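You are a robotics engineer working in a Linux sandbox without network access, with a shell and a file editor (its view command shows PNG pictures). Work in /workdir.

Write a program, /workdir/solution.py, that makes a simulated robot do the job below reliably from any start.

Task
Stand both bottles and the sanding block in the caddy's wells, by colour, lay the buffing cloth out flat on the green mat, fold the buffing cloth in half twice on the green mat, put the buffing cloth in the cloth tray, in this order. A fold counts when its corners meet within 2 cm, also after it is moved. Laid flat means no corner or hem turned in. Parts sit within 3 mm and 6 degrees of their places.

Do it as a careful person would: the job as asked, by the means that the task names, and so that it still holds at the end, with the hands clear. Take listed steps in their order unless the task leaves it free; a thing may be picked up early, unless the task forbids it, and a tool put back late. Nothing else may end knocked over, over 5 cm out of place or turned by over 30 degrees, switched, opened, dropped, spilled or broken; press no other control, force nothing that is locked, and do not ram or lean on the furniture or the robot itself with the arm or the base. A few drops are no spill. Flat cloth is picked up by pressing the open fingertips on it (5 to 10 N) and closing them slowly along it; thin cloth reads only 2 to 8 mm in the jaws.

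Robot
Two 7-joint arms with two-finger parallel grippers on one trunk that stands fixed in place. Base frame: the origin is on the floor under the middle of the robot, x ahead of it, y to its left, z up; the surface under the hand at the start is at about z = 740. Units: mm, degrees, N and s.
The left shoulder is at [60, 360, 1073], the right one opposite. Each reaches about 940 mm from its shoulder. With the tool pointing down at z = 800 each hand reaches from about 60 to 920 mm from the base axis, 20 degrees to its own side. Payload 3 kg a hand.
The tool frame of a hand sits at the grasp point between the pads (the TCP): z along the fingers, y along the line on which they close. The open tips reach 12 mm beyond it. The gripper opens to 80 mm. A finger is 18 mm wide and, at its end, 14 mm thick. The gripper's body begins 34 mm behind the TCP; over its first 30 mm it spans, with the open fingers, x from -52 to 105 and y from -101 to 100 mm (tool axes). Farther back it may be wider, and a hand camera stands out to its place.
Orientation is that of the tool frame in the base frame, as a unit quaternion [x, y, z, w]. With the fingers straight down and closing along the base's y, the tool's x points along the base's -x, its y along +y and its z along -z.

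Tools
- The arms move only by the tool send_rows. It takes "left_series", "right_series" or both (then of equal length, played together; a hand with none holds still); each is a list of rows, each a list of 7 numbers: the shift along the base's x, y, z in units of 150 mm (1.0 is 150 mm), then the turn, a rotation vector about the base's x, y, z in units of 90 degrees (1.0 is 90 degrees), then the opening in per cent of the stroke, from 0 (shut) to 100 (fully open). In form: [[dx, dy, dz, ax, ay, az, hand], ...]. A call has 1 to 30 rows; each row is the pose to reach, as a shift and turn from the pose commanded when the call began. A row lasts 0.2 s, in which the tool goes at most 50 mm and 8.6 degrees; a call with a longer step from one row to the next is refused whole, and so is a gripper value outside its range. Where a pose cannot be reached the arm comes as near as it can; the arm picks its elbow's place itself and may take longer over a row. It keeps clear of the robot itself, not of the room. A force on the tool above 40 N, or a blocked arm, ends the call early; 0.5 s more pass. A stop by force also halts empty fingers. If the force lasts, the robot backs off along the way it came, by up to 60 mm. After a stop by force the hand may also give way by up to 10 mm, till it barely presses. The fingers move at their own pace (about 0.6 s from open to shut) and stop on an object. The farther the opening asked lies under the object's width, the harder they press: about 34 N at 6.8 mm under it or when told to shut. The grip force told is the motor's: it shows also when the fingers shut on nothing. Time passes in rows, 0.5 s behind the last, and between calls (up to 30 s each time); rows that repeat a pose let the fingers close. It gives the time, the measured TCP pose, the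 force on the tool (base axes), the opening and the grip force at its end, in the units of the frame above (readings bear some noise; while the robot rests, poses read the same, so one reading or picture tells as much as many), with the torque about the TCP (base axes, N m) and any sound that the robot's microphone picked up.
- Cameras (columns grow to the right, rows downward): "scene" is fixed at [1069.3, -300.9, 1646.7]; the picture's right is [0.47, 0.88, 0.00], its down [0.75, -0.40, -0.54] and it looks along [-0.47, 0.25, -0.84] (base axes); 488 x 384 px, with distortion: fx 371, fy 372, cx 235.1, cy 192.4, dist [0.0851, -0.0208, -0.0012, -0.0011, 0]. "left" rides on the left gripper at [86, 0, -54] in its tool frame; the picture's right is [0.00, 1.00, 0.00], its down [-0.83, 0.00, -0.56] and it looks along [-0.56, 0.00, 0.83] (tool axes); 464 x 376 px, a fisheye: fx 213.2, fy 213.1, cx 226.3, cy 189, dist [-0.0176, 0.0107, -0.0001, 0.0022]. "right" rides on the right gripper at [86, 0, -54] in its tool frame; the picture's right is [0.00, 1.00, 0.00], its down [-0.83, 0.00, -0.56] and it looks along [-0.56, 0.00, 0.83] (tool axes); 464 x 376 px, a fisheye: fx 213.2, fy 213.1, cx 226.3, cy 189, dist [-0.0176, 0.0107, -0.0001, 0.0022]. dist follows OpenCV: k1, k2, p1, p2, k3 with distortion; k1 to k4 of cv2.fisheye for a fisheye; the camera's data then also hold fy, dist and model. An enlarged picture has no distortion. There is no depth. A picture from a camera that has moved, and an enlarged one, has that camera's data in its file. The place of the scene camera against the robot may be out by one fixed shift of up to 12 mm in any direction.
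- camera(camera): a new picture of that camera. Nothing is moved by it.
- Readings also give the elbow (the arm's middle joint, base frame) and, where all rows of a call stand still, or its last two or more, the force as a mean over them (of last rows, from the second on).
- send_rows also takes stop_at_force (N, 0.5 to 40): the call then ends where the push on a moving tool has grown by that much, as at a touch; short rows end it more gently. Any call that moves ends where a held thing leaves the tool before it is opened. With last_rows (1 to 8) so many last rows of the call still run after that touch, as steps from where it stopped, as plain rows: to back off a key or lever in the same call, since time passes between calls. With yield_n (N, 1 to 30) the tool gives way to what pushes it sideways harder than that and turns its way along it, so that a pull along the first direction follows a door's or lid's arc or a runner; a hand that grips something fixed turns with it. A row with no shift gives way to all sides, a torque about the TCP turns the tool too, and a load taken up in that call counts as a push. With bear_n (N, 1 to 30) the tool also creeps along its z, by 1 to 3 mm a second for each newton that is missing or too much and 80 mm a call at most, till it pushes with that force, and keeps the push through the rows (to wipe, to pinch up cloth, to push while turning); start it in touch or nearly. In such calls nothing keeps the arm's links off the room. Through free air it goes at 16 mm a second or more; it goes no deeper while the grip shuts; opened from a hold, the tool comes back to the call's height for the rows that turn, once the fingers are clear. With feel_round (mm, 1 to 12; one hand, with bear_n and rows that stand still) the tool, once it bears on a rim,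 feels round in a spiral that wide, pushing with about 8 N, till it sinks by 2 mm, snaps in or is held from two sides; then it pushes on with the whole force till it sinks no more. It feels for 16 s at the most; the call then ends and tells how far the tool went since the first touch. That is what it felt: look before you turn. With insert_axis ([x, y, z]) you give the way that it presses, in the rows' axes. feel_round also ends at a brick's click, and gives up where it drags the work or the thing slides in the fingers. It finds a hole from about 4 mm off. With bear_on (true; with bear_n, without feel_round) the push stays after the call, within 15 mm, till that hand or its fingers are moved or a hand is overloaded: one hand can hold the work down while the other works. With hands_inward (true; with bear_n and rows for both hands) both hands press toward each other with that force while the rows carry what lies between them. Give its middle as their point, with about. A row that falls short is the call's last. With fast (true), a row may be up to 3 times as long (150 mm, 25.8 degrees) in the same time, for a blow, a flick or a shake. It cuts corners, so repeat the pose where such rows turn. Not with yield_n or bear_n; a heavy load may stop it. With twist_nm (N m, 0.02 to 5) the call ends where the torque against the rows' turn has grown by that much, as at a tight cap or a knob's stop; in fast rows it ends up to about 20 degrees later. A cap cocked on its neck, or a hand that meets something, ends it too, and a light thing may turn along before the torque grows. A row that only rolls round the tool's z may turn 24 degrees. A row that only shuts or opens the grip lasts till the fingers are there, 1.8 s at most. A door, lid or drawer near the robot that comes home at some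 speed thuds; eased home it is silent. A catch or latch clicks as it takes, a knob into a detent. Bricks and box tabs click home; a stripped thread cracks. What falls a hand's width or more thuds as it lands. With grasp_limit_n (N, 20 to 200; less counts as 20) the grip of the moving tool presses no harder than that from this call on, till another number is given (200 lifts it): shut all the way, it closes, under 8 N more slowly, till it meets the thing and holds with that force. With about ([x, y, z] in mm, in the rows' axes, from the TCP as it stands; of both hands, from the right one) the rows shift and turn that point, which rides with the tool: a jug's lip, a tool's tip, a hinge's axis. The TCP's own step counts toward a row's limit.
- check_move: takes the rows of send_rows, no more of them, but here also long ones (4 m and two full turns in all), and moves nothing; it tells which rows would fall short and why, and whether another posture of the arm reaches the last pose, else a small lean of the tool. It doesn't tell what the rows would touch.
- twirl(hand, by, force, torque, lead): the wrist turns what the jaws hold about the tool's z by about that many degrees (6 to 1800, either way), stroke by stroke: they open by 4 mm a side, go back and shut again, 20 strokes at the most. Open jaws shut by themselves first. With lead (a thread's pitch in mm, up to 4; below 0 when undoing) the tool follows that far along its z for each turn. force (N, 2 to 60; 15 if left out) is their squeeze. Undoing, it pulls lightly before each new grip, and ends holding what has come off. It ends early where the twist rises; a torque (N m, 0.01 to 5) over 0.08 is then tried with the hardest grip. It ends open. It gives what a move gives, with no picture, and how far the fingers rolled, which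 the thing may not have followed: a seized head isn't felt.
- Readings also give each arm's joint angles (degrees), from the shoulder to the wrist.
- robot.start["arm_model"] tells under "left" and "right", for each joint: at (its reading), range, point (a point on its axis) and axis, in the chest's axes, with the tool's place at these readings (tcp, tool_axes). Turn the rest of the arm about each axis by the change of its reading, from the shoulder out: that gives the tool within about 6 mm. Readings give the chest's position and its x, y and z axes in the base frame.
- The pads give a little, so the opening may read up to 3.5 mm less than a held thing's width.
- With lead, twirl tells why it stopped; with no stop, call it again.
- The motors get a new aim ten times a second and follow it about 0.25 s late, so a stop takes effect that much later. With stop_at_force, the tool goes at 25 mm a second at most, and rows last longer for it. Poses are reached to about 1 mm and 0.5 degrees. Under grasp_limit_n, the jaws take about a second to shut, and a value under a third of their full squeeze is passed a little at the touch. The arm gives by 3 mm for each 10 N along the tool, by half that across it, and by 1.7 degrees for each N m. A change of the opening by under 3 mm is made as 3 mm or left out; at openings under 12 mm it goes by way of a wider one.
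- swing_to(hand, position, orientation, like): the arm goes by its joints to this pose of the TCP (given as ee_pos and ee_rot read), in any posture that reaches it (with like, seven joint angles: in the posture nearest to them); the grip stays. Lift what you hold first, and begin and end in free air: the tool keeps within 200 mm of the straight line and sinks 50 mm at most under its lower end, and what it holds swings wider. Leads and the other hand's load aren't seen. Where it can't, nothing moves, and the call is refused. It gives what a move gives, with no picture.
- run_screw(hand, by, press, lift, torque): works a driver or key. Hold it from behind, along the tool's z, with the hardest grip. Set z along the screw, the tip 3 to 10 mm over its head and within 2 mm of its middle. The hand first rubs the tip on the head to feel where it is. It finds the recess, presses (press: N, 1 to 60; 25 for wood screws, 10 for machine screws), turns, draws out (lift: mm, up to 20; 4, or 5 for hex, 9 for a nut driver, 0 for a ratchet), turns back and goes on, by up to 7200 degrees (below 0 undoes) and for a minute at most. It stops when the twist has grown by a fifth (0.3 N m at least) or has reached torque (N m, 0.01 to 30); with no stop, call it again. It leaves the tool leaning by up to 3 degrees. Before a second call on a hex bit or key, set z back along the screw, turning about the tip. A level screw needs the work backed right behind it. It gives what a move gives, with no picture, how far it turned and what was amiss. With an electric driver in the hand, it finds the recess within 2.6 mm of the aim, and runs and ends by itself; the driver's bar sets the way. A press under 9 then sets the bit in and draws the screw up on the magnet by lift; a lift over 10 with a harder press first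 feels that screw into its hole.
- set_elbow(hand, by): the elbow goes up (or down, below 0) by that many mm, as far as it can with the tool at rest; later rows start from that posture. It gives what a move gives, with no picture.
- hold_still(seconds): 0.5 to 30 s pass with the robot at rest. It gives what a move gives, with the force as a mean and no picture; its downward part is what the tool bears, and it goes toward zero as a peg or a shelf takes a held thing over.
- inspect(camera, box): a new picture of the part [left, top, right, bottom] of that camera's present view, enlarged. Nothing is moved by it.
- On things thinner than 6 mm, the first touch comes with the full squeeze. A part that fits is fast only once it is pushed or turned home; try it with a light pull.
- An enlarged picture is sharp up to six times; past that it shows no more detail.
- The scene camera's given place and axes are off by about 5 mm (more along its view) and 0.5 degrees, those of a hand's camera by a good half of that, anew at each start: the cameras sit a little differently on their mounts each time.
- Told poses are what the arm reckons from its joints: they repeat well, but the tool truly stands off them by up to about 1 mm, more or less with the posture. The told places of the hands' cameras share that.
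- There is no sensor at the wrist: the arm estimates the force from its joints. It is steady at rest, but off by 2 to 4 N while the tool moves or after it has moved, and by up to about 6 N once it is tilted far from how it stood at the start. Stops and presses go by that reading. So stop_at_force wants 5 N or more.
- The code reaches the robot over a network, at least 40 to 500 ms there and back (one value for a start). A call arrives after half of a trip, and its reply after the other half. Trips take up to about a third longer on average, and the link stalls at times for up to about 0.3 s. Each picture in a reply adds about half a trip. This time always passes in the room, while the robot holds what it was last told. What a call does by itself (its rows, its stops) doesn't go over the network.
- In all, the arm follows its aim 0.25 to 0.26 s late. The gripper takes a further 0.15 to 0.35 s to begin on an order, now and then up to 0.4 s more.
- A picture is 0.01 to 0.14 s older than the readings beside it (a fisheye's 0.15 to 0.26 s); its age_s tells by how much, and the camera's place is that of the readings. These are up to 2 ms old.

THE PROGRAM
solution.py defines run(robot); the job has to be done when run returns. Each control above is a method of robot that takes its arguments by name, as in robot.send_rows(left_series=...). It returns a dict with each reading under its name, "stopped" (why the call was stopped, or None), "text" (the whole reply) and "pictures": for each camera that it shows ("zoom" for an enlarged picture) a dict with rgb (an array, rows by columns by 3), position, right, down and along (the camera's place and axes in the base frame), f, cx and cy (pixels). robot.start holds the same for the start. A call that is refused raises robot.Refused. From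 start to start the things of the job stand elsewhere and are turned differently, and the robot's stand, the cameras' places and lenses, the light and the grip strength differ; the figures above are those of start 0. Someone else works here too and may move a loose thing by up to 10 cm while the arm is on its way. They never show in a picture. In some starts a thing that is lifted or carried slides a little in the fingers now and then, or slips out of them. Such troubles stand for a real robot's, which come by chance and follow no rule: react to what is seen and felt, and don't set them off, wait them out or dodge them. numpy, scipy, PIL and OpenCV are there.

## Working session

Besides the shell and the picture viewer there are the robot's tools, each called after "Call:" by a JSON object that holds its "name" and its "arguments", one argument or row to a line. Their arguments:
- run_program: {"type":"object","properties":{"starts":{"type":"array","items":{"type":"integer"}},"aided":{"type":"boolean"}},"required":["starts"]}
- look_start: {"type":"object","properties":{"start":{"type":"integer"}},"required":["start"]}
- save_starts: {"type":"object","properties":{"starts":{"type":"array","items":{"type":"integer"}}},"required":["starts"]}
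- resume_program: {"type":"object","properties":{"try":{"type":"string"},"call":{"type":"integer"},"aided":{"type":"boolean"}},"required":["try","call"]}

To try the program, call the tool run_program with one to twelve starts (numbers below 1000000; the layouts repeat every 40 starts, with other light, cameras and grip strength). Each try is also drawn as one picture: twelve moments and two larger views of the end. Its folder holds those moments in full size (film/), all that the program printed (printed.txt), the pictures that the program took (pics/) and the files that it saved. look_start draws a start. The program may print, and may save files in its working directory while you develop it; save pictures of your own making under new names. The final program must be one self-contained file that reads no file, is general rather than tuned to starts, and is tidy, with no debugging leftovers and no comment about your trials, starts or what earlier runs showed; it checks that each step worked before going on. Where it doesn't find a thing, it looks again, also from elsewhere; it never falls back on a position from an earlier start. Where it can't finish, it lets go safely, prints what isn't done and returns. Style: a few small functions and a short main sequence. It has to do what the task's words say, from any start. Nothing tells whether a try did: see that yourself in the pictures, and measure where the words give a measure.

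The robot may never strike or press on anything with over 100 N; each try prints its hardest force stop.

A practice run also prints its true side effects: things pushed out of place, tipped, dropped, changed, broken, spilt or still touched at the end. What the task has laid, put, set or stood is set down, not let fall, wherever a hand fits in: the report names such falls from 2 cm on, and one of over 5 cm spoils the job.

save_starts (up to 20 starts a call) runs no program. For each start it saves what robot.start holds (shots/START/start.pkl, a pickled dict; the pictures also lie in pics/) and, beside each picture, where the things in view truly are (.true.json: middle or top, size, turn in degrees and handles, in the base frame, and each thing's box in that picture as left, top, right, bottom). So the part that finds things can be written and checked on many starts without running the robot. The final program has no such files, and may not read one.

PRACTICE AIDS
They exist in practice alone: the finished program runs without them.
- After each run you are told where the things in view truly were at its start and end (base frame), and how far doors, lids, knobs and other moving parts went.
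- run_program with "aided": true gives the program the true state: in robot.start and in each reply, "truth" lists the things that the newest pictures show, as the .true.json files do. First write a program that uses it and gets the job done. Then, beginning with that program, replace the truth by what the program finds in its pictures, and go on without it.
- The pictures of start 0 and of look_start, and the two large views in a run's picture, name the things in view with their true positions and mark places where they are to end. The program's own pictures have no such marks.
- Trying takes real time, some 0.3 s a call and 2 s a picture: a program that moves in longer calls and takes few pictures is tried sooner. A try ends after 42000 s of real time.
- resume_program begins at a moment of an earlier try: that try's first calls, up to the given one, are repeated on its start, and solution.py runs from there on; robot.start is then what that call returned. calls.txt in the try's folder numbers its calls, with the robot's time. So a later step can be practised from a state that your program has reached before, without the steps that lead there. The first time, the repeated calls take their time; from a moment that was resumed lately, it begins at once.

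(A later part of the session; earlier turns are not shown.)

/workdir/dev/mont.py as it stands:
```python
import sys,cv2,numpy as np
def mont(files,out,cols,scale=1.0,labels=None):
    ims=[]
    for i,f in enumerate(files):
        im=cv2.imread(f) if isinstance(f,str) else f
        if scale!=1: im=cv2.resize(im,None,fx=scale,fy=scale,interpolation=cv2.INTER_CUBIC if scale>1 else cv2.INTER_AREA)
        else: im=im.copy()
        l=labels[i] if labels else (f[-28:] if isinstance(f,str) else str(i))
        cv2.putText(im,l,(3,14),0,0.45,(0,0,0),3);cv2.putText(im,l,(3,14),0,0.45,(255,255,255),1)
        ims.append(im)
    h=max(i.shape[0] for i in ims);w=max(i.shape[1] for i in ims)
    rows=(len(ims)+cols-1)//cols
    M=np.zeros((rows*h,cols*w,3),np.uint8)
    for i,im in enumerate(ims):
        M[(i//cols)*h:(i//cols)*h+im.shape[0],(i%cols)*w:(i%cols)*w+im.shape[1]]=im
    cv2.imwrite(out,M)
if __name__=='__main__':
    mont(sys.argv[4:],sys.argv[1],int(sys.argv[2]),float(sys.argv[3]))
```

```bash
cd /workdir; cat > dev/base.py <<'E'
import numpy as np, cv2, pickle, json
from scipy.spatial.transform import Rotation as Rot

DOWN = Rot.from_quat([0, 1, 0, 0])
def down(yaw=0.0):
    return Rot.from_euler('z', yaw, degrees=True) * DOWN

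class Rig:
    def __init__(s, robot):
        s.robot = robot; s.last = robot.start
        s.grip = {h: float(np.clip(robot.start[h+'_opening']/0.8,0,100)) for h in ('left','right')}
        for h in s.grip:
            if robot.start[h+'_gripper_force']>5: s.grip[h]=0.0
    def pos(s,h): return np.array(s.last[h+'_ee_pos'],float)
    def rot(s,h): return Rot.from_quat(s.last[h+'_ee_rot'])
    def note(s,r):
        if 'left_ee_pos' in r: s.last=r
        return r
    def move(s, goals, step=40.0, turn=7.5, hold=0, **kw):
        """goals: {hand: [(pos, rot, grip), ...]}"""
        n_way=max(len(v) for v in goals.values())
        cur={h:(s.pos(h),s.rot(h),s.grip[h]) for h in goals}
        path={h:[] for h in goals}
        for i in range(n_way):
            tg={}
            n=1
            for h,ws in goals.items():
                p,r,g=ws[min(i,len(ws)-1)]
                p=cur[h][0] if p is None else np.array(p,float); r=cur[h][1] if r is None else r; g=cur[h][2] if g is None else g
                tg[h]=(p,r,g)
                n=max(n,int(np.ceil(np.linalg.norm(p-cur[h][0])/step)),int(np.ceil(np.degrees((r*cur[h][1].inv()).magnitude())/turn)))
            for h in goals:
                p0,r0,g0=cur[h];p,r,g=tg[h];rv=(r*r0.inv()).as_rotvec()
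                for k in range(1,n+1):
                    path[h].append((p0+(p-p0)*k/n,Rot.from_rotvec(rv*k/n)*r0,g0+(g-g0)*k/n))
                cur[h]=tg[h]
        for h in goals: path[h]+= [path[h][-1]]*hold
        N=len(next(iter(path.values())))
        ref={h:(s.pos(h),s.rot(h)) for h in goals}
        for a in range(0,N,30):
            args={}
            for h in goals:
                part=path[h][a:a+30]
                args[h+'_series']=[[*map(float,(p-ref[h][0])/150),*map(float,(r*ref[h][1].inv()).as_rotvec()/(np.pi/2)),float(g)] for p,r,g in part]
                ref[h]=part[-1][:2]; s.grip[h]=part[-1][2]
            r=s.note(s.robot.send_rows(**args,**kw))
            if r['stopped']: print('stopped:',r['stopped']); break
        return r
    def go(s,h,p=None,r=None,g=None,**kw): return s.move({h:[(p,r,g)]},**kw)

def project(cam,P):
    P=np.atleast_2d(np.asarray(P,float))-cam['position']
    x,y,z=P@cam['right'],P@cam['down'],P@cam['along']
    d=cam.get('dist'); 
    if d is not None and cam.get('model')=='fisheye':
        r=np.hypot(x,y)+1e-9;t=np.arctan2(r,z);t2=t*t
        k=t*(1+t2*(d[0]+t2*(d[1]+t2*(d[2]+t2*d[3]))))/r
        a,b=x*k,y*k
    else:
        a,b=x/z,y/z
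        if d is not None:
            r2=a*a+b*b;k=1+r2*(d[0]+r2*(d[1]+r2*d[4]))
            a,b=a*k+2*d[2]*a*b+d[3]*(r2+2*a*a),b*k+d[2]*(r2+2*b*b)+2*d[3]*a*b
    return np.stack([cam['f']*a+cam['cx'],cam.get('fy',cam['f'])*b+cam['cy']],1)
def zoom(rig,camname,pts,cam):
    uv=project(cam,pts);H,W=cam['rgb'].shape[:2]
    box=[max(0,int(uv[:,0].min())),max(0,int(uv[:,1].min())),min(W,int(uv[:,0].max())+1),min(H,int(uv[:,1].max())+1)]
    r=rig.robot.inspect(camera=camname,box=box)
    return r['pictures']['zoom']
def cube(c,rx,ry,z0,z1): return [[c[0]+a*rx,c[1]+b*ry,z] for a in(-1,1) for b in(-1,1) for z in(z0,z1)]
def truth(r,name,key=None):
    for t in r.get('truth',[]):
        if t['name']==name and (key is None or key in t): return t
E
cat > dev/e1.py <<'E'
import time,os
def run(robot):
    print(os.getcwd(), os.listdir('.'), [m for m in dir(robot) if not m.startswith('_')])
    rig=Rig(robot); s=robot.start
    print(type(s['truth']), str(s['truth'])[:1500])
    cl=truth(s,'buffing cloth'); c=np.array(cl['centre'])
    z=zoom(rig,'scene',cube(c,100,100,740,800),s['pictures']['scene'])
    print({k:(v if k!='rgb' else v.shape) for k,v in z.items()})
    z=zoom(rig,'left',cube(c,90,90,740,800),s['pictures']['left'])
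    print({k:(v if k!='rgb' else v.shape) for k,v in z.items()})
    cd=truth(s,'polishing caddy')
    z=zoom(rig,'scene',cube(cd['centre'],100,50,740,770),s['pictures']['scene'])
    z=zoom(rig,'right',cube(cd['centre'],100,50,740,770),s['pictures']['right'])
    for n in ['polish bottle','sealant bottle','sanding block']:
        zoom(rig,'scene',cube(truth(s,n)['centre'],30,30,740,840),s['pictures']['scene'])
    t0=time.time()
    r=rig.go('left',[c[0],c[1],860],down(0),60); print(time.time()-t0); print(r['text']); print(r.keys(), list(r['pictures']))
    r=rig.go('left',[c[0],c[1],765],down(0),60,step=20); print(r['text'])
    r=rig.go('left',g=0,hold=3); print(r['text'])
    t0=time.time()
    r=rig.go('left',[c[0],c[1],1120],step=25,hold=3); print(r['text']);print(time.time()-t0)
    r=robot.camera(camera='scene'); print(r['text']); print(truth(r,'buffing cloth'))
    z=zoom(rig,'scene',cube(c,80,80,800,1120),s['pictures']['scene'])
E
cat dev/base.py dev/e1.py > solution.py
```

```text
(no output)
```

Call:
{"name": "run_program", "arguments": {
  "starts": [0],
  "aided": true
}}

```text
start 0: the program ran to its end; ended at 13 s after 13 calls; force stops 0; side effects: buffing cloth is still touched; picture: runs/002_start0/film.png
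truly, at the start (base frame, mm): polish bottle middle [852.0, -316.0, 790.0], turned -155.0 degrees; sealant bottle middle [525.0, -319.0, 786.0], turned 58.0 degrees; sanding block middle [676.0, -437.0, 763.0], turned -91.0 degrees; buffing cloth middle [568.0, 45.0, 763.0], its own corners [[608.0, -19.0, 743.0], [663.0, 52.0, 767.0], [519.0, 28.0, 743.0], [504.0, -41.0, 753.0]], 22% lying open; green mat top [609.0, -15.0, 742.0], turned 90.0 degrees; cloth tray top [691.0, 353.0, 744.0], turned 73.0 degrees; polishing caddy middle [680.0, -285.0, 754.0], turned -180.0 degrees; red plug middle [583.0, -530.0, 746.0], turned 90.0 degrees; right lamp cluster middle [485.0, -601.0, 804.0], turned 90.0 degrees; red plug middle [583.0, -580.0, 746.0], turned 90.0 degrees; red test lead middle [702.0, -555.0, 742.0]; cloth tray middle [691.0, 353.0, 752.0], turned 73.0 degrees; blue plug middle [583.0, -630.0, 746.0], turned 90.0 degrees; blue plug middle [583.0, -680.0, 746.0], turned 90.0 degrees
truly, at the end (base frame, mm): polish bottle middle [852.0, -316.0, 790.0], turned -155.0 degrees; sealant bottle middle [525.0, -319.0, 786.0], turned 58.0 degrees; sanding block middle [676.0, -437.0, 763.0], turned -91.0 degrees; buffing cloth middle [568.0, 50.0, 1066.0], its own corners [[656.0, 18.0, 1087.0], [624.0, 31.0, 931.0], [526.0, 68.0, 987.0], [541.0, 31.0, 1009.0]], 16% lying open; green mat top [609.0, -15.0, 742.0], turned 90.0 degrees; cloth tray top [691.0, 353.0, 744.0], turned 73.0 degrees; polishing caddy middle [680.0, -285.0, 754.0], turned -180.0 degrees; red plug middle [583.0, -530.0, 746.0], turned 90.0 degrees; right lamp cluster middle [485.0, -601.0, 804.0], turned 90.0 degrees; red plug middle [583.0, -580.0, 746.0], turned 90.0 degrees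; red test lead middle [702.0, -555.0, 742.0]; blue plug middle [583.0, -630.0, 746.0], turned 90.0 degrees; blue plug middle [583.0, -680.0, 746.0], turned 90.0 degrees

left_joint angles: [26.3, 37.7, 5.1, 114.5, -6.6, 28.2, 36.0]
left_elbow: [287.9, 238.9, 1273.0]
right_ee_pos: [549.3, -328.9, 1015.8]
right_ee_rot: [0.0, 1.0, 0.0, 0.0]
right_ft_force: [0.1, 0.0, 0.0]
right_moment: [0.16, 0.02, 0.13]
right_opening: 80.0
right_gripper_force: 0.1
right_joint angles: [0.3, -5.9, 3.2, 134.1, 0.4, 51.7, 3.3]
right_elbow: [110.1, -354.9, 1396.0]
left joints allow a turn about the tool's z of: [280.0, -120.0]
chest position: [-0.1, 0.2, 1072.9]
chest axes: [[1.0, 0.0, 0.0002], [0.0, 1.0, -0.0001], [-0.0002, 0.0001, 1.0]]
t: 8.4
left_ee_pos: [568.0, 46.0, 766.2]
left_ee_rot: [0.002, 1.0, 0.001, 0.0]
left_ft_force: [0.0, 3.1, 4.4]
left_mean force: [0.05, 1.99, 3.0]
left_moment: [-0.09, 0.03, -0.07]
left_opening: 4.9
left_gripper_force: 33.9
left_joint angles: [26.5, 37.5, 5.0, 114.8, -6.7, 28.1, 36.1]
left_elbow: [287.0, 239.1, 1274.1]
right_ee_pos: [549.4, -328.8, 1015.7]
right_ee_rot: [0.0, 1.0, 0.0, 0.0]
right_ft_force: [0.2, 0.0, -0.2]
right_mean force: [0.29, -0.05, -0.22]
right_moment: [0.1, 0.07, 0.13]
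right_opening: 80.0
right_gripper_force: 0.1
right_joint angles: [0.3, -5.9, 3.2, 134.1, 0.4, 51.8, 3.3]
right_elbow: [110.1, -354.9, 1396.0]
left joints allow a turn about the tool's z of: [280.0, -120.0]
chest position: [-0.0, 0.1, 1072.9]
chest axes: [[1.0, 0.0, 0.0001], [0.0, 1.0, 0.0], [-0.0001, 0.0, 1.0]]
t: 12.7
left_ee_pos: [567.5, 44.6, 1118.0]
left_ee_rot: [0.002, 1.0, 0.0, 0.0]
left_ft_force: [0.2, 0.4, -0.5]
left_mean force: [0.08, 0.2, -0.26]
left_moment: [0.01, -0.13, -0.14]
left_opening: 4.9
left_gripper_force: 33.8
left_joint angles: [23.9, 7.0, 8.4, 102.8, -1.1, 70.3, 32.4]
left_elbow: [164.1, 301.1, 1377.0]
right_ee_pos: [549.5, -328.9, 1015.7]
right_ee_rot: [0.0, 1.0, 0.0, 0.0]
right_ft_force: [0.5, -0.5, -0.3]
right_mean force: [0.47, -0.48, -0.3]
right_moment: [0.11, 0.14, 0.11]
right_opening: 80.0
right_gripper_force: 0.1
right_joint angles: [0.3, -5.9, 3.2, 134.1, 0.4, 51.8, 3.3]
right_elbow: [110.1, -354.9, 1396.0]
left joints allow a turn about the tool's z of: [240.0, -80.0]
chest position: [0.1, 0.1, 1072.9]
chest axes: [[1.0, 0.0, 0.0], [0.0, 1.0, 0.0], [0.0, 0.0, 1.0]]
16.23944067955017
taken
{'name': 'buffing cloth', 'centre': [568.0, 50.0, 1066.0], 'corners': [[656.0, 18.0, 1087.0], [495.0, 105.0, 1021.0], [497.0, 17.0, 1065.0], [616.0, -12.0, 1037.0]], 'top_z': 1140.0, 'own_corners': [[656.0, 18.0, 1087.0], [624.0, 30.0, 931.0], [526.0, 68.0, 987.0], [541.0, 31.0, 1009.0]], 'lies_open': 0.16}
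```

```bash
cd /workdir; ls -R runs | head -70; head -c 3500 runs/002_start0/printed.txt; cat runs/002_start0/calls.txt | cut -c1-200
```

```text
runs:
002_start0

runs/002_start0:
calls.txt
film
film.png
pics
printed.txt
solution.py

runs/002_start0/film:
00_0s.png
01_0s.png
02_8s.png
03_8s.png
04_8s.png
05_8s.png
06_13s.png
07_13s.png
08_13s.png
09_13s.png
10_13s.png
11_13s.png

runs/002_start0/pics:
000_left.json
000_left.png
000_right.json
000_right.png
000_scene.json
000_scene.png
001_zoom.json
001_zoom.png
002_zoom.json
002_zoom.png
003_zoom.json
003_zoom.png
004_zoom.json
004_zoom.png
005_zoom.json
005_zoom.png
006_zoom.json
006_zoom.png
007_zoom.json
007_zoom.png
013_scene.json
013_scene.png
014_zoom.json
014_zoom.png
/workdir/runs/002_start0 ['.link', 'solution.py', 'printed.txt', 'pics'] ['Refused', 'start']
<class 'list'> [{'name': 'polish bottle', 'centre': [852.0, -316.0, 790.0], 'size': [44.0, 44.0, 100.0], 'yaw': -155.0, 'tilt': 0, 'foot_top_z': [740.0, 840.0]}, {'name': 'sealant bottle', 'centre': [525.0, -319.0, 786.0], 'size': [34.0, 34.0, 92.0], 'yaw': 58.0, 'tilt': 0, 'foot_top_z': [740.0, 832.0]}, {'name': 'sanding block', 'centre': [676.0, -437.0, 763.0], 'size': [50.0, 30.0, 46.0], 'yaw': -91.0, 'tilt': 0, 'foot_top_z': [740.0, 786.0]}, {'name': 'buffing cloth', 'centre': [568.0, 45.0, 763.0], 'corners': [[663.0, 52.0, 767.0], [533.0, 113.0, 744.0], [469.0, 40.0, 753.0], [570.0, -28.0, 755.0]], 'top_z': 816.0, 'own_corners': [[608.0, -19.0, 743.0], [663.0, 52.0, 767.0], [519.0, 28.0, 743.0], [504.0, -41.0, 753.0]], 'lies_open': 0.22}, {'name': 'green mat', 'top': [609.0, -15.0, 742.0], 'size': [390.0, 370.0], 'yaw': 90.0}, {'name': 'cloth tray', 'top': [691.0, 353.0, 744.0], 'size': [204.0, 204.0], 'yaw': 73.0}, {'name': 'polishing caddy', 'centre':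 [680.0, -285.0, 754.0], 'size': [190.0, 72.0, 28.0], 'yaw': -180.0, 'tilt': 0, 'foot_top_z': [740.0, 768.0]}, {'name': 'red plug', 'centre': [583.0, -530.0, 746.0], 'size': [13.0, 13.0, 52.0], 'yaw': 90.0, 'tilt': 90, 'foot_top_z': [740.0, 753.0]}, {'name': 'right lamp cluster', 'centre': [485.0, -601.0, 804.0], 'size': [150.0, 98.0, 128.0], 'yaw': 90.0, 'tilt': 0, 'foot_top_z': [740.0, 868.0]}, {'name': 'red plug', 'centre': [583.0, -580.0, 746.0], 'size': [13.0, 13.0, 52.0], 'yaw': 90.0, 'tilt': 90, 'foot_top_z': [740.0, 753.0]}, {'na
{'position': array([1069.3, -300.9, 1646.7]), 'right': array([0.4698, 0.8828, 0.    ]), 'down': array([ 0.7456, -0.3968, -0.5354]), 'along': array([-0.4727,  0.2516, -0.8446]), 'f': 1579.1, 'cx': 131.9, 'cy': 247.0, 'age_s': 0.03, 'rgb': (385, 488, 3)}
{'position': array([ 541.9,  103.4, 1107.2]), 'right': array([-5.e-04,  1.e+00,  0.e+00]), 'down': array([8.269e-01, 4.000e-04, 5.623e-01]), 'along': array([ 5.623e-01,  3.000e-04, -8.269e-01]), 'f': 488.5, 'cx': 370.2, 'cy': 571.6, 'age_s': 0.226, 'rgb': (464, 464, 3)}
1.1063122749328613
t: 3.3
left_ee_pos: [568.1, 44.4, 860.4]
left_ee_rot: [-0.002, 1.0, 0.0, 0.0]
left_ft_force: [0.1, -0.2, -0.1]
left_moment: [-0.04, -0.1, -0.02]
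left_opening: 48.1
left_gripper_force: 0.1
left_joint angles: [25.2, 25.8, 6.7, 116.9, -4.8, 37.6, 35.3]
left_elbow: [246.9, 260.9, 1322.1]
right_ee_pos: [549.2, -328.8, 1015.9]
right_ee_rot: [0.0, 1.0, 0.0, 0.0]
right_ft_force: [0.0, -0.2, 0.3]
right_moment: [0.07, 0.07, 0.06]
right_opening: 80.0
right_gripper_force: 0.1
right_joint angles: [0.3, -5.9, 3.2, 134.1, 0.4, 51.7, 3.3]
right_elbow: [110.1, -354.9, 1396.0]
left joints allow a turn about the tool's z of: [280.0, -120.0]
chest position: [-0.1, 0.2, 1072.9]
chest axes: [[1.0, 0.0, 0.0002], [0.0, 1.0, -0.0001], [-0.0002, 0.0001, 1.0]]
dict_keys(['stopped', 'text', 't', 'left_ee_pos', 'left_ee_rot', 'left_ft_force', 'left_moment', 'left_opening', 'left_gripper_force', 'left_joint angles', 'left_elbow', 'right_ee_pos', 'right_ee_rot', 'right_ft_force', 'right_moment', 'right_opening', 'right_gripper_force', 'right_joint angles', 'right_elbow', "left joints allow a turn about the tool's z of", 'chest position', 'chest axes', 'truth', 'pictures']) []
t: 5.0
left_ee_pos: [567.8, 45.2, 765.2]
left_ee_rot: [0.003, 1.0, 0.001, -0.002]
left_ft_force: [0.3, -0.5, 0.6]
left_moment: [-0.06, -0.01, -0.01]
left_opening: 47.9
left_gripper_fo1 0.1 s inspect
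2 0.3 s inspect
3 0.5 s inspect
4 0.7 s inspect
5 0.9 s inspect
6 1.2 s inspect
7 1.4 s inspect
8 3.3 s send_rows
9 5.0 s send_rows
10 8.4 s send_rows
11 12.7 s send_rows
12 12.8 s camera
13 13.0 s inspect
```

View /workdir/runs/002_start0/film.png

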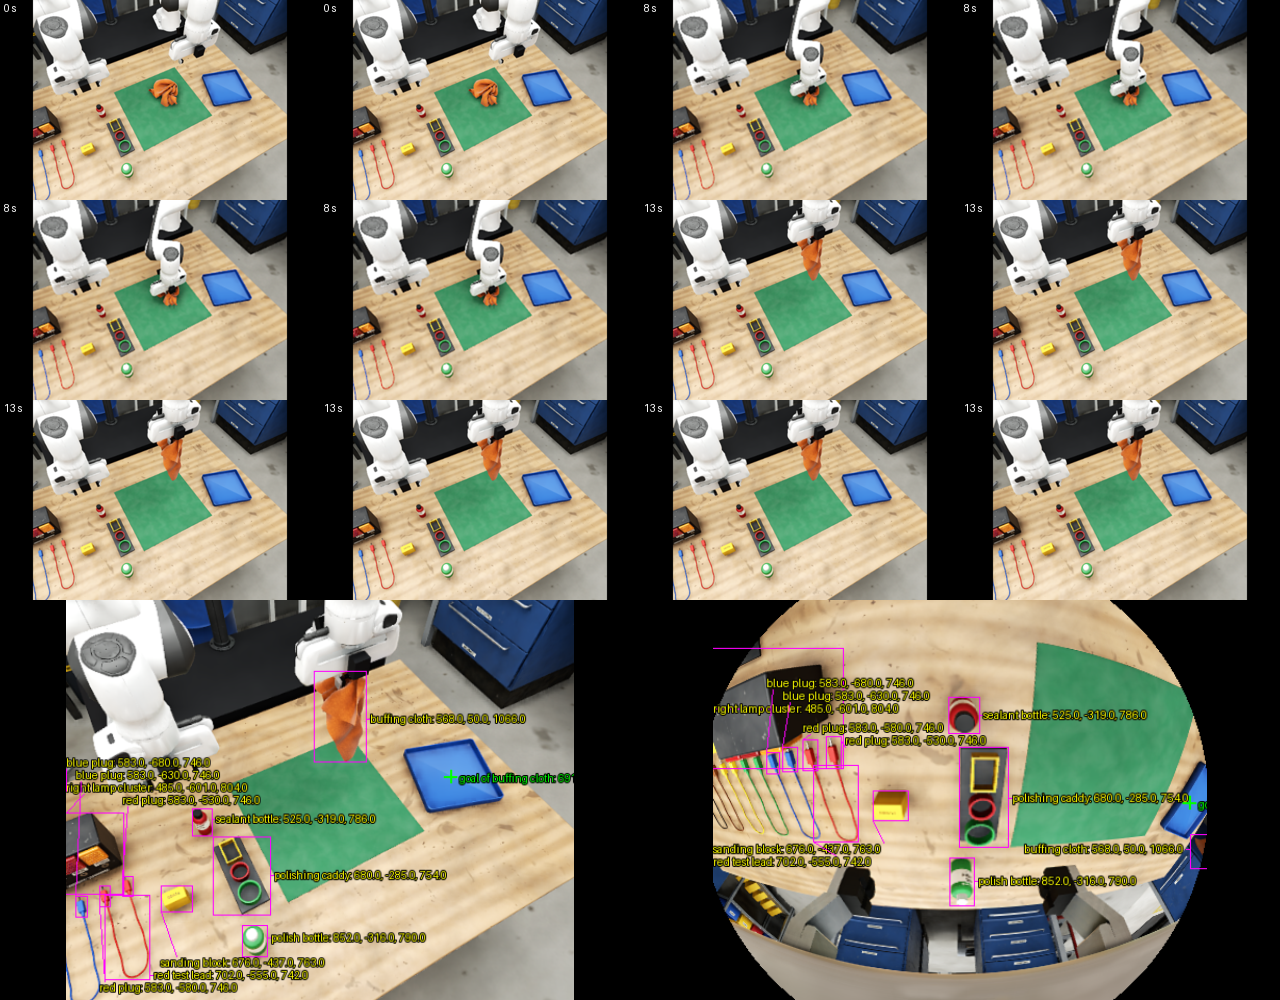

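```bash
cd /workdir; python3 dev/mont.py dev/m1.png 4 1 runs/002_start0/pics/*zoom.png
```

```text
(no output)
```

View /workdir/dev/m1.png

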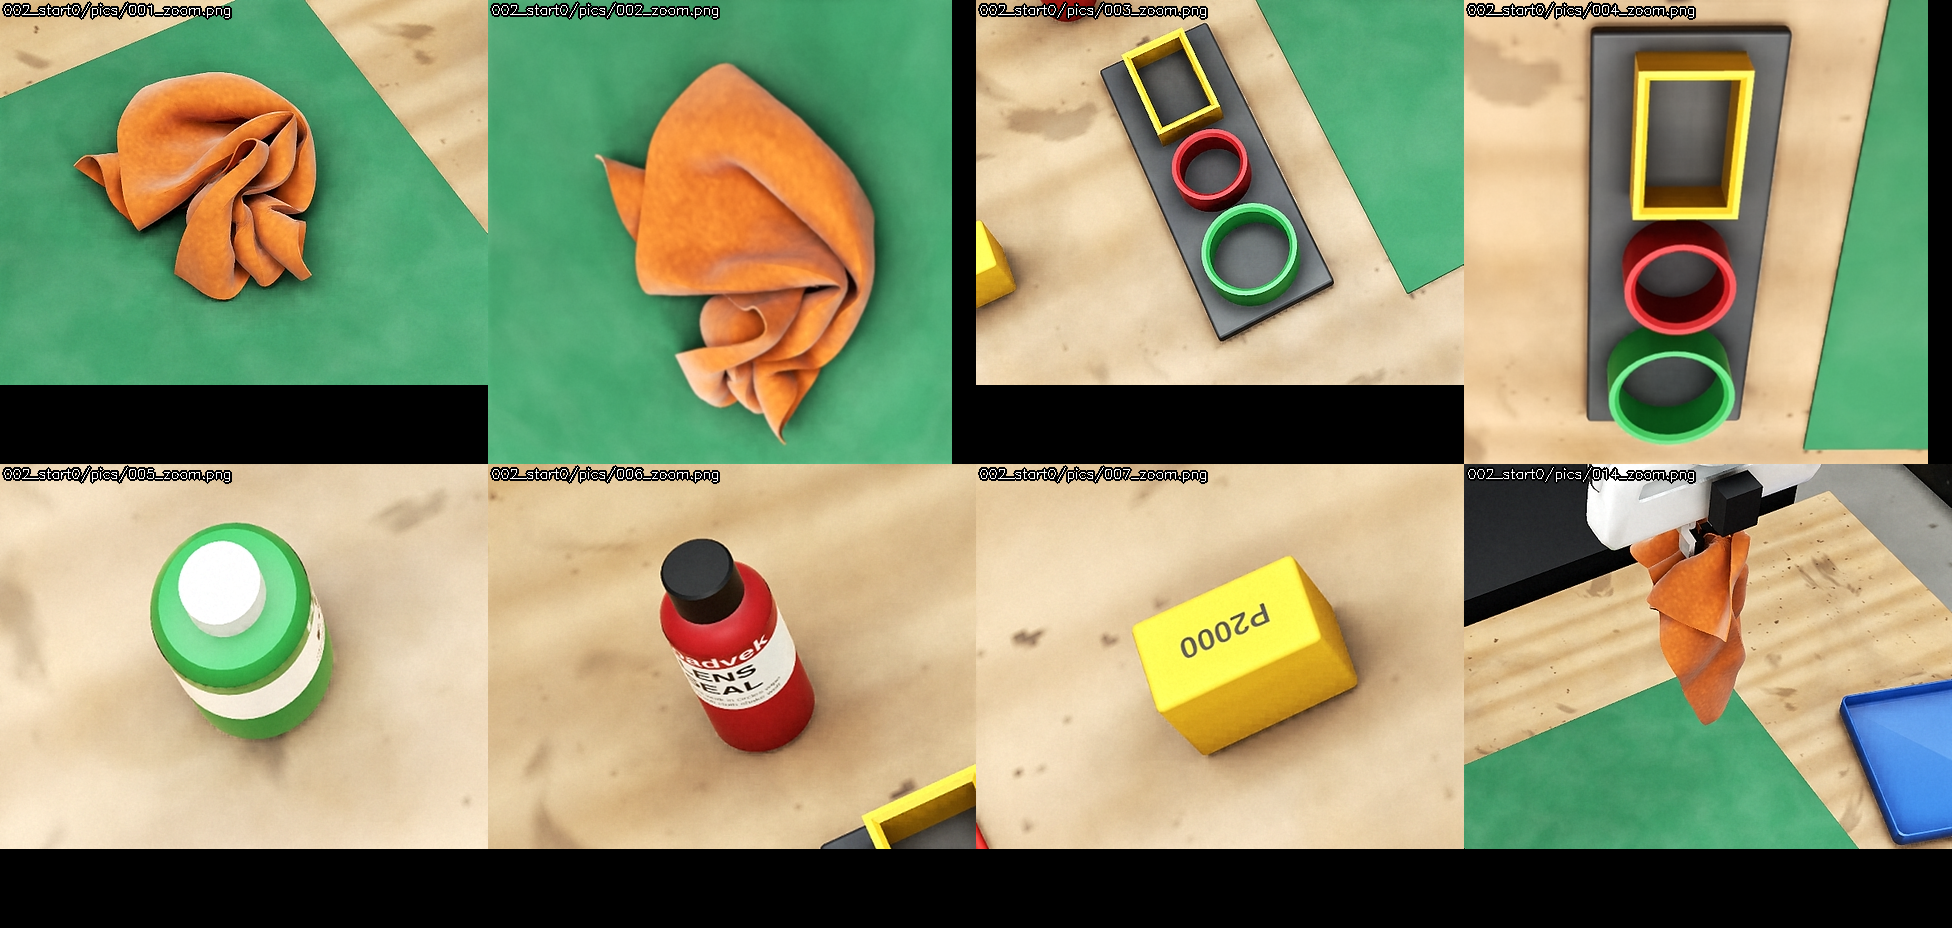

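```bash
cd /workdir; pip list 2>/dev/null | head -40; which gcc g++ cc clang; cat >> dev/base.py <<'E'

def unit(v): v=np.asarray(v,float); return v/np.linalg.norm(v)
def snap(rig,name,cam='scene',pts=None):
    r=rig.robot.camera(camera=cam); p=r['pictures'][cam]
    t=truth(r,'buffing cloth')
    if t: print(name,'cloth',t['centre'],t['own_corners'],t['lies_open'])
    if pts is not None: p=zoom(rig,cam,pts,p)
    cv2.imwrite(name+'.png',p['rgb'][:,:,::-1]); 
    return t
def brief(r,h): return f"t={r['t']} {h} pos={r[h+'_ee_pos']} F={r[h+'_ft_force']} open={r[h+'_opening']} gf={r[h+'_gripper_force']} stop={r['stopped']}"
def pinch(rig,h,xy,yaw,width=36,press=7):
    r=rig.go(h,[*xy,800],down(yaw),width/0.8)
    r=rig.go(h,[*xy,757],step=20); print(brief(r,h))
    g=width/0.8
    rows=[[0,0,0,0,0,0,g]]*4+[[0,0,0,0,0,0,float(x)] for x in np.linspace(g,0,7)[1:]]
    r=rig.note(rig.robot.send_rows(**{h+'_series':rows},bear_n=press)); rig.grip[h]=0; print(brief(r,h))
    return r
def wrap(a,m=180): return (a+m/2)%m-m/2
E
cat > dev/e2.py <<'E'
import time
def run(robot):
    rig=Rig(robot); s=robot.start; T0=time.time()
    cl=truth(s,'buffing cloth'); c=np.array(cl['centre']); m=np.array(truth(s,'green mat')['top'])
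    h='left' if m[1]>0 else 'right'; o='right' if h=='left' else 'left'; sg=1 if h=='left' else -1
    rig.move({o:[([400,-sg*400,1050],down(0),100)],h:[([c[0],c[1],860],down(0),50)]})
    rig.go(h,[c[0],c[1],768],step=25); rig.go(h,g=0,hold=1)
    rig.go(h,[m[0],m[1]-sg*130,1080],hold=2)
    t=snap(rig,'a_hang',pts=cube([m[0],m[1]-sg*130],120,120,760,1080))
    low=min(k[2] for k in t['own_corners']); L=1080-low
    rig.move({h:[([m[0],m[1]-sg*130,742+L],None,0),([m[0],m[1]-sg*130+sg*L*1.2,790],None,0)]},step=30)
    rig.go(h,g=60); p=rig.pos(h); rig.go(h,[m[0]-100,m[1],1080],g=100)
    t=snap(rig,'b_laid',h,cube(m,210,210,742,742))
    K=np.array(t['own_corners']); k=K[np.argmax(np.linalg.norm(K[:,:2]-p[:2],axis=1))]
    d=unit(p[:2]-k[:2]); yaw=wrap(np.degrees(np.arctan2(d[1],d[0])))
    pinch(rig,h,k[:2]+d*25,yaw,30)
    r=rig.move({h:[(rig.pos(h)+[0,0,100],None,0),([560,0,1230],down(0),0)],o:[(None,None,None),([560,-sg*330,1000],Rot.from_euler('x',sg*60,degrees=True)*down(sg*90),100)]},hold=3); print(brief(r,h)); print(brief(r,o))
    t=snap(rig,'c_hang',pts=cube([560,0],130,130,790,1230))
    t=snap(rig,'d_hang',o)
    rig.go(h,r=down(sg*90),hold=3)
    t=snap(rig,'e_hang',o)
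    rig.go(o,[400,-sg*400,1050],down(0))
    low=min(k[2] for k in t['own_corners']); L=1230-low
    rig.move({h:[([m[0],m[1]-sg*200,742+L],None,0),([m[0],m[1]+sg*250,775],None,0)]},step=30)
    rig.go(h,g=60); p=rig.pos(h); rig.move({h:[(p+[0,0,80],None,100),([m[0]-100,m[1],1100],down(0),100)]})
    t=snap(rig,'f_laid',h,cube(m,210,260,742,742))
    print('real',time.time()-T0)
E
cat dev/base.py dev/e2.py > solution.py
```

```text
which: no gcc in (/usr/local/sbin:/usr/local/bin:/usr/sbin:/usr/bin:/sbin:/bin)
which: no g++ in (/usr/local/sbin:/usr/local/bin:/usr/sbin:/usr/bin:/sbin:/bin)
which: no cc in (/usr/local/sbin:/usr/local/bin:/usr/sbin:/usr/bin:/sbin:/bin)
which: no clang in (/usr/local/sbin:/usr/local/bin:/usr/sbin:/usr/bin:/sbin:/bin)
```

Call:
{"name": "run_program", "arguments": {
  "starts": [0,1,2,3],
  "aided": true
}}

```text
start 0: the program ran to its end; ended at 45 s after 26 calls; force stops 0; side effects: none; picture: runs/003_start0/film.png
truly, at the start (base frame, mm): polish bottle middle [852.0, -316.0, 790.0], turned -155.0 degrees; sealant bottle middle [525.0, -319.0, 786.0], turned 58.0 degrees; sanding block middle [676.0, -437.0, 763.0], turned -91.0 degrees; buffing cloth middle [568.0, 45.0, 763.0], its own corners [[608.0, -19.0, 743.0], [663.0, 52.0, 767.0], [519.0, 28.0, 743.0], [504.0, -41.0, 753.0]], 22% lying open; green mat top [609.0, -15.0, 742.0], turned 90.0 degrees; cloth tray top [691.0, 353.0, 744.0], turned 73.0 degrees; polishing caddy middle [680.0, -285.0, 754.0], turned -180.0 degrees; red plug middle [583.0, -530.0, 746.0], turned 90.0 degrees; right lamp cluster middle [485.0, -601.0, 804.0], turned 90.0 degrees; red plug middle [583.0, -580.0, 746.0], turned 90.0 degrees; red test lead middle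 [702.0, -555.0, 742.0]; cloth tray middle [691.0, 353.0, 752.0], turned 73.0 degrees; blue plug middle [583.0, -630.0, 746.0], turned 90.0 degrees; blue plug middle [583.0, -680.0, 746.0], turned 90.0 degrees
truly, at the end (base frame, mm): polish bottle middle [852.0, -316.0, 790.0], turned -155.0 degrees; sealant bottle middle [525.0, -319.0, 786.0], turned 58.0 degrees; sanding block middle [676.0, -437.0, 763.0], turned -91.0 degrees; buffing cloth middle [595.0, -111.0, 758.0], its own corners [[658.0, -168.0, 744.0], [636.0, 57.0, 743.0], [568.0, -72.0, 743.0], [576.0, -85.0, 746.0]], 41% lying open; green mat top [609.0, -15.0, 742.0], turned 90.0 degrees; cloth tray top [691.0, 353.0, 744.0], turned 73.0 degrees; cloth tray middle [691.0, 353.0, 752.0], turned 73.0 degrees
a_hang cloth [598.0, 120.0, 1004.0] [[657.0, 114.0, 1011.0], [630.0, 142.0, 843.0], [555.0, 127.0, 945.0], [572.0, 83.0, 962.0]] 0.14
b_laid cloth [595.0, -111.0, 758.0] [[658.0, -168.0, 745.0], [634.0, 55.0, 743.0], [568.0, -71.0, 743.0], [576.0, -85.0, 746.0]] 0.41
t=23.0 right pos=[630.7, 30.5, 757.2] F=[0.4, 0.5, -0.6] open=30.0 gf=0.1 stop=None
t=26.2 right pos=[630.9, 31.1, 756.1] F=[0.6, 0.6, 0.5] open=13.5 gf=0.0 stop=stopped in row 7 (right hand): the held thing left the tool; the commanded pose is now the measured one
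t=30.9 right pos=[559.8, -0.2, 1230.3] F=[1.6, 0.2, -0.3] open=0.0 gf=26.0 stop=None
t=30.9 left pos=[559.6, 330.0, 999.5] F=[0.7, -1.0, -0.6] open=80.0 gf=0.1 stop=None
c_hang cloth [595.0, -111.0, 758.0] [[658.0, -168.0, 744.0], [636.0, 57.0, 743.0], [568.0, -72.0, 743.0], [576.0, -85.0, 746.0]] 0.41
d_hang cloth [595.0, -111.0, 758.0] [[658.0, -168.0, 744.0], [636.0, 57.0, 743.0], [568.0, -72.0, 743.0], [576.0, -85.0, 746.0]] 0.41
e_hang cloth [595.0, -111.0, 758.0] [[658.0, -168.0, 744.0], [636.0, 57.0, 743.0], [568.0, -72.0, 743.0], [576.0, -85.0, 746.0]] 0.41
f_laid cloth [595.0, -111.0, 758.0] [[658.0, -168.0, 744.0], [636.0, 57.0, 743.0], [568.0, -72.0, 743.0], [576.0, -85.0, 746.0]] 0.41
real 74.47043037414551

start 1: the program ran to its end; ended at 47 s after 26 calls; force stops 0; side effects: none; picture: runs/003_start1/film.png
truly, at the start (base frame, mm): polish bottle middle [469.0, 362.0, 790.0], turned 165.0 degrees; sealant bottle middle [713.0, 391.0, 786.0], turned 54.0 degrees; sanding block middle [623.0, 385.0, 763.0], turned 14.0 degrees; buffing cloth middle [671.0, 64.0, 763.0], its own corners [[608.0, 93.0, 746.0], [598.0, 2.0, 760.0], [724.0, 95.0, 743.0], [688.0, 166.0, 743.0]], 23% lying open; green mat top [676.0, 40.0, 742.0], turned -90.0 degrees; cloth tray top [654.0, -304.0, 744.0], turned -99.0 degrees; blue test lead middle [590.0, 681.0, 742.0]; cloth tray middle [654.0, -304.0, 752.0], turned -99.0 degrees; red test lead middle [590.0, 581.0, 742.0]
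truly, at the end (base frame, mm): polish bottle middle [469.0, 362.0, 790.0], turned 165.0 degrees; sealant bottle middle [713.0, 391.0, 786.0], turned 54.0 degrees; sanding block middle [623.0, 385.0, 763.0], turned 14.0 degrees; buffing cloth middle [674.0, 89.0, 758.0], its own corners [[573.0, 117.0, 760.0], [591.0, -38.0, 746.0], [751.0, -23.0, 743.0], [654.0, 56.0, 743.0]], 33% lying open; green mat top [676.0, 40.0, 742.0], turned -90.0 degrees; cloth tray top [654.0, -304.0, 744.0], turned -99.0 degrees; cloth tray middle [654.0, -304.0, 752.0], turned -99.0 degrees
a_hang cloth [675.0, -92.0, 1012.0] [[585.0, -113.0, 1022.0], [650.0, -116.0, 886.0], [717.0, -67.0, 891.0], [648.0, -62.0, 967.0]] 0.13
b_laid cloth [674.0, 89.0, 758.0] [[573.0, 118.0, 759.0], [595.0, -37.0, 746.0], [751.0, -23.0, 743.0], [653.0, 57.0, 743.0]] 0.33
t=23.8 left pos=[604.8, -13.3, 757.6] F=[0.1, -1.3, 1.0] open=30.0 gf=0.0 stop=None
t=27.9 left pos=[606.1, -14.2, 756.0] F=[1.7, -1.6, 6.5] open=0.0 gf=20.8 stop=None
t=32.6 left pos=[558.1, 0.5, 1225.4] F=[0.4, -1.5, -1.5] open=0.0 gf=21.6 stop=None
t=32.6 right pos=[560.6, -329.8, 1000.3] F=[-1.5, -2.0, -1.9] open=80.0 gf=0.0 stop=None
c_hang cloth [674.0, 89.0, 758.0] [[573.0, 117.0, 760.0], [591.0, -38.0, 746.0], [751.0, -23.0, 743.0], [654.0, 56.0, 743.0]] 0.33
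d_hang cloth [674.0, 89.0, 758.0] [[573.0, 117.0, 760.0], [591.0, -38.0, 746.0], [751.0, -23.0, 743.0], [654.0, 56.0, 743.0]] 0.33
e_hang cloth [674.0, 89.0, 758.0] [[573.0, 117.0, 760.0], [591.0, -38.0, 746.0], [751.0, -23.0, 743.0], [654.0, 56.0, 743.0]] 0.33
f_laid cloth [674.0, 89.0, 758.0] [[573.0, 117.0, 760.0], [591.0, -38.0, 746.0], [751.0, -23.0, 743.0], [654.0, 56.0, 743.0]] 0.33
real 80.79761052131653

start 2: the program ran to its end; ended at 60 s after 26 calls; force stops 1, the hardest at 55 N; side effects: none; picture: runs/003_start2/film.png
truly, at the start (base frame, mm): polish bottle middle [721.0, -370.0, 790.0], turned 135.0 degrees; sealant bottle middle [567.0, -362.0, 786.0], turned -12.0 degrees; sanding block middle [612.0, -292.0, 763.0], turned 175.0 degrees; buffing cloth middle [644.0, 59.0, 766.0], its own corners [[698.0, 51.0, 743.0], [709.0, 137.0, 757.0], [622.0, 4.0, 762.0], [640.0, -50.0, 743.0]], 21% lying open; green mat top [634.0, 75.0, 742.0], turned 92.0 degrees; cloth tray top [601.0, 428.0, 744.0], turned 91.0 degrees; right lamp cluster middle [525.0, -514.0, 804.0], turned 92.0 degrees; red plug middle [621.0, -441.0, 746.0], turned 92.0 degrees; cloth tray middle [601.0, 428.0, 752.0], turned 91.0 degrees; polishing caddy middle [711.0, -193.0, 754.0], turned -178.0 degrees; red plug middle [622.0, -491.0, 746.0], turned 92.0 degrees; blue plug middle [623.0, -541.0, 746.0], turned 92.0 degrees; red test lead middle [740.0, -463.0, 742.0]
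truly, at the end (base frame, mm): polish bottle middle [721.0, -370.0, 790.0], turned 135.0 degrees; sealant bottle middle [567.0, -362.0, 786.0], turned -12.0 degrees; sanding block middle [612.0, -292.0, 763.0], turned 175.0 degrees; buffing cloth middle [619.0, 130.0, 755.0], its own corners [[628.0, 80.0, 743.0], [615.0, 322.0, 741.0], [672.0, 71.0, 743.0], [609.0, -54.0, 743.0]], 38% lying open; green mat top [634.0, 75.0, 742.0], turned 92.0 degrees; cloth tray top [601.0, 428.0, 744.0], turned 91.0 degrees; right lamp cluster middle [525.0, -514.0, 804.0], turned 92.0 degrees; wiring chart middle [367.0, -723.0, 930.0], turned 92.0 degrees; red plug middle [621.0, -441.0, 746.0], turned 92.0 degrees; red plug middle [622.0, -491.0, 746.0], turned 92.0 degrees; blue plug middle [623.0, -541.0, 746.0], turned 92.0 degrees; blue plug middle [625.0, -591.0, 746.0], turned 92.0 degrees; breakout box middle [521.0, -719.0, 786.0], turned 92.0 degrees; green plug middle [626.0, -641.0, 746.0], turned 92.0 degrees
a_hang cloth [630.0, -52.0, 1031.0] [[696.0, -69.0, 1003.0], [660.0, -24.0, 900.0], [615.0, -98.0, 1043.0], [591.0, -97.0, 955.0]] 0.14
b_laid cloth [632.0, 141.0, 760.0] [[737.0, 141.0, 775.0], [656.0, 20.0, 743.0], [586.0, 123.0, 771.0], [578.0, 63.0, 746.0]] 0.22
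t=27.5 left pos=[651.5, 44.3, 757.5] F=[0.6, 1.5, 0.9] open=29.4 gf=0.2 stop=None
t=32.1 left pos=[652.4, 44.5, 756.1] F=[1.1, 0.3, 7.1] open=2.1 gf=28.0 stop=None
t=36.9 left pos=[558.8, -0.3, 1226.7] F=[-0.2, -0.6, 0.4] open=2.1 gf=27.7 stop=None
t=36.9 right pos=[560.4, -329.7, 999.8] F=[-0.5, -1.5, 2.3] open=80.1 gf=0.0 stop=None
c_hang cloth [536.0, 1.0, 1046.0] [[622.0, -4.0, 985.0], [566.0, 6.0, 1188.0], [607.0, -36.0, 978.0], [478.0, 3.0, 861.0]] 0.14
d_hang cloth [537.0, 3.0, 1046.0] [[623.0, 3.0, 985.0], [566.0, 6.0, 1188.0], [599.0, -48.0, 978.0], [483.0, 17.0, 861.0]] 0.14
e_hang cloth [557.0, -22.0, 1044.0] [[572.0, 59.0, 983.0], [556.0, 6.0, 1186.0], [606.0, 41.0, 976.0], [554.0, -81.0, 858.0]] 0.14
stopped: stopped in row 26 (left hand): the force on the tool passed its limit at 55 N (the readings are from after the stop); the commanded pose is now the measured one
f_laid cloth [619.0, 130.0, 755.0] [[628.0, 80.0, 743.0], [615.0, 322.0, 741.0], [672.0, 71.0, 743.0], [609.0, -54.0, 743.0]] 0.38
real 126.46887731552124

start 3: the program ran to its end; ended at 55 s after 26 calls; force stops 1, the hardest at 71 N; side effects: wiring chart was pushed out of place; picture: runs/003_start3/film.png
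truly, at the start (base frame, mm): polish bottle middle [803.0, -377.0, 790.0], turned 156.0 degrees; sealant bottle middle [525.0, -371.0, 786.0], turned -92.0 degrees; sanding block middle [627.0, -382.0, 763.0], turned -106.0 degrees; buffing cloth middle [662.0, -13.0, 762.0], its own corners [[716.0, -37.0, 743.0], [752.0, 25.0, 758.0], [599.0, -42.0, 743.0], [603.0, -103.0, 747.0]], 23% lying open; green mat top [650.0, -18.0, 742.0], turned 93.0 degrees; cloth tray top [747.0, 351.0, 744.0], turned 92.0 degrees; wiring chart middle [407.0, -824.0, 930.0], turned 93.0 degrees; right lamp cluster middle [559.0, -609.0, 804.0], turned 93.0 degrees; breakout box middle [562.0, -815.0, 786.0], turned 93.0 degrees; cloth tray middle [747.0, 351.0, 752.0], turned 92.0 degrees
truly, at the end (base frame, mm): polish bottle middle [803.0, -377.0, 790.0], turned 156.0 degrees; sealant bottle middle [525.0, -371.0, 786.0], turned -92.0 degrees; sanding block middle [627.0, -382.0, 763.0], turned -106.0 degrees; buffing cloth middle [631.0, -97.0, 755.0], its own corners [[642.0, 13.0, 743.0], [642.0, 59.0, 743.0], [582.0, -95.0, 747.0], [613.0, -176.0, 743.0]], 29% lying open; green mat top [650.0, -18.0, 742.0], turned 93.0 degrees; cloth tray top [747.0, 351.0, 744.0], turned 92.0 degrees
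stopped: stopped in row 5 (right hand): the force on the tool passed its limit at 71 N (the readings are from after the stop); the commanded pose is now the measured one
a_hang cloth [635.0, 117.0, 979.0] [[636.0, 43.0, 872.0], [654.0, 136.0, 832.0], [610.0, 128.0, 980.0], [613.0, 67.0, 1019.0]] 0.11
b_laid cloth [628.0, -99.0, 756.0] [[642.0, 13.0, 743.0], [627.0, 55.0, 744.0], [584.0, -95.0, 744.0], [613.0, -176.0, 743.0]] 0.28
t=31.7 right pos=[629.8, 30.7, 758.5] F=[0.1, 1.6, 3.9] open=29.6 gf=0.2 stop=None
t=35.6 right pos=[629.6, 30.8, 757.0] F=[-1.9, 0.3, 7.0] open=0.0 gf=30.8 stop=None
t=40.4 right pos=[559.3, -1.2, 1226.9] F=[0.5, -0.4, 0.7] open=0.0 gf=31.1 stop=None
t=40.4 left pos=[559.9, 330.6, 999.1] F=[-0.9, -0.3, 0.4] open=80.0 gf=0.1 stop=None
c_hang cloth [631.0, -97.0, 755.0] [[642.0, 13.0, 743.0], [642.0, 59.0, 743.0], [582.0, -95.0, 747.0], [613.0, -176.0, 743.0]] 0.29
d_hang cloth [631.0, -97.0, 755.0] [[642.0, 13.0, 743.0], [642.0, 59.0, 743.0], [582.0, -95.0, 747.0], [613.0, -176.0, 743.0]] 0.29
e_hang cloth [631.0, -97.0, 755.0] [[642.0, 13.0, 743.0], [642.0, 59.0, 743.0], [582.0, -95.0, 747.0], [613.0, -176.0, 743.0]] 0.29
f_laid cloth [631.0, -97.0, 755.0] [[642.0, 13.0, 743.0], [642.0, 59.0, 743.0], [582.0, -95.0, 747.0], [613.0, -176.0, 743.0]] 0.29
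real 90.91091847419739
```

```bash
cd /workdir; ls runs
```

```text
002_start0
003_start0
003_start1
003_start2
003_start3
```

```bash
cd /workdir/runs; python3 ../dev/mont.py ../dev/m1.png 4 1 003_start{0,1,2,3}/b_laid.png 003_start2/{c_hang,d_hang,e_hang,f_laid}.png
```

```text
(no output)
```

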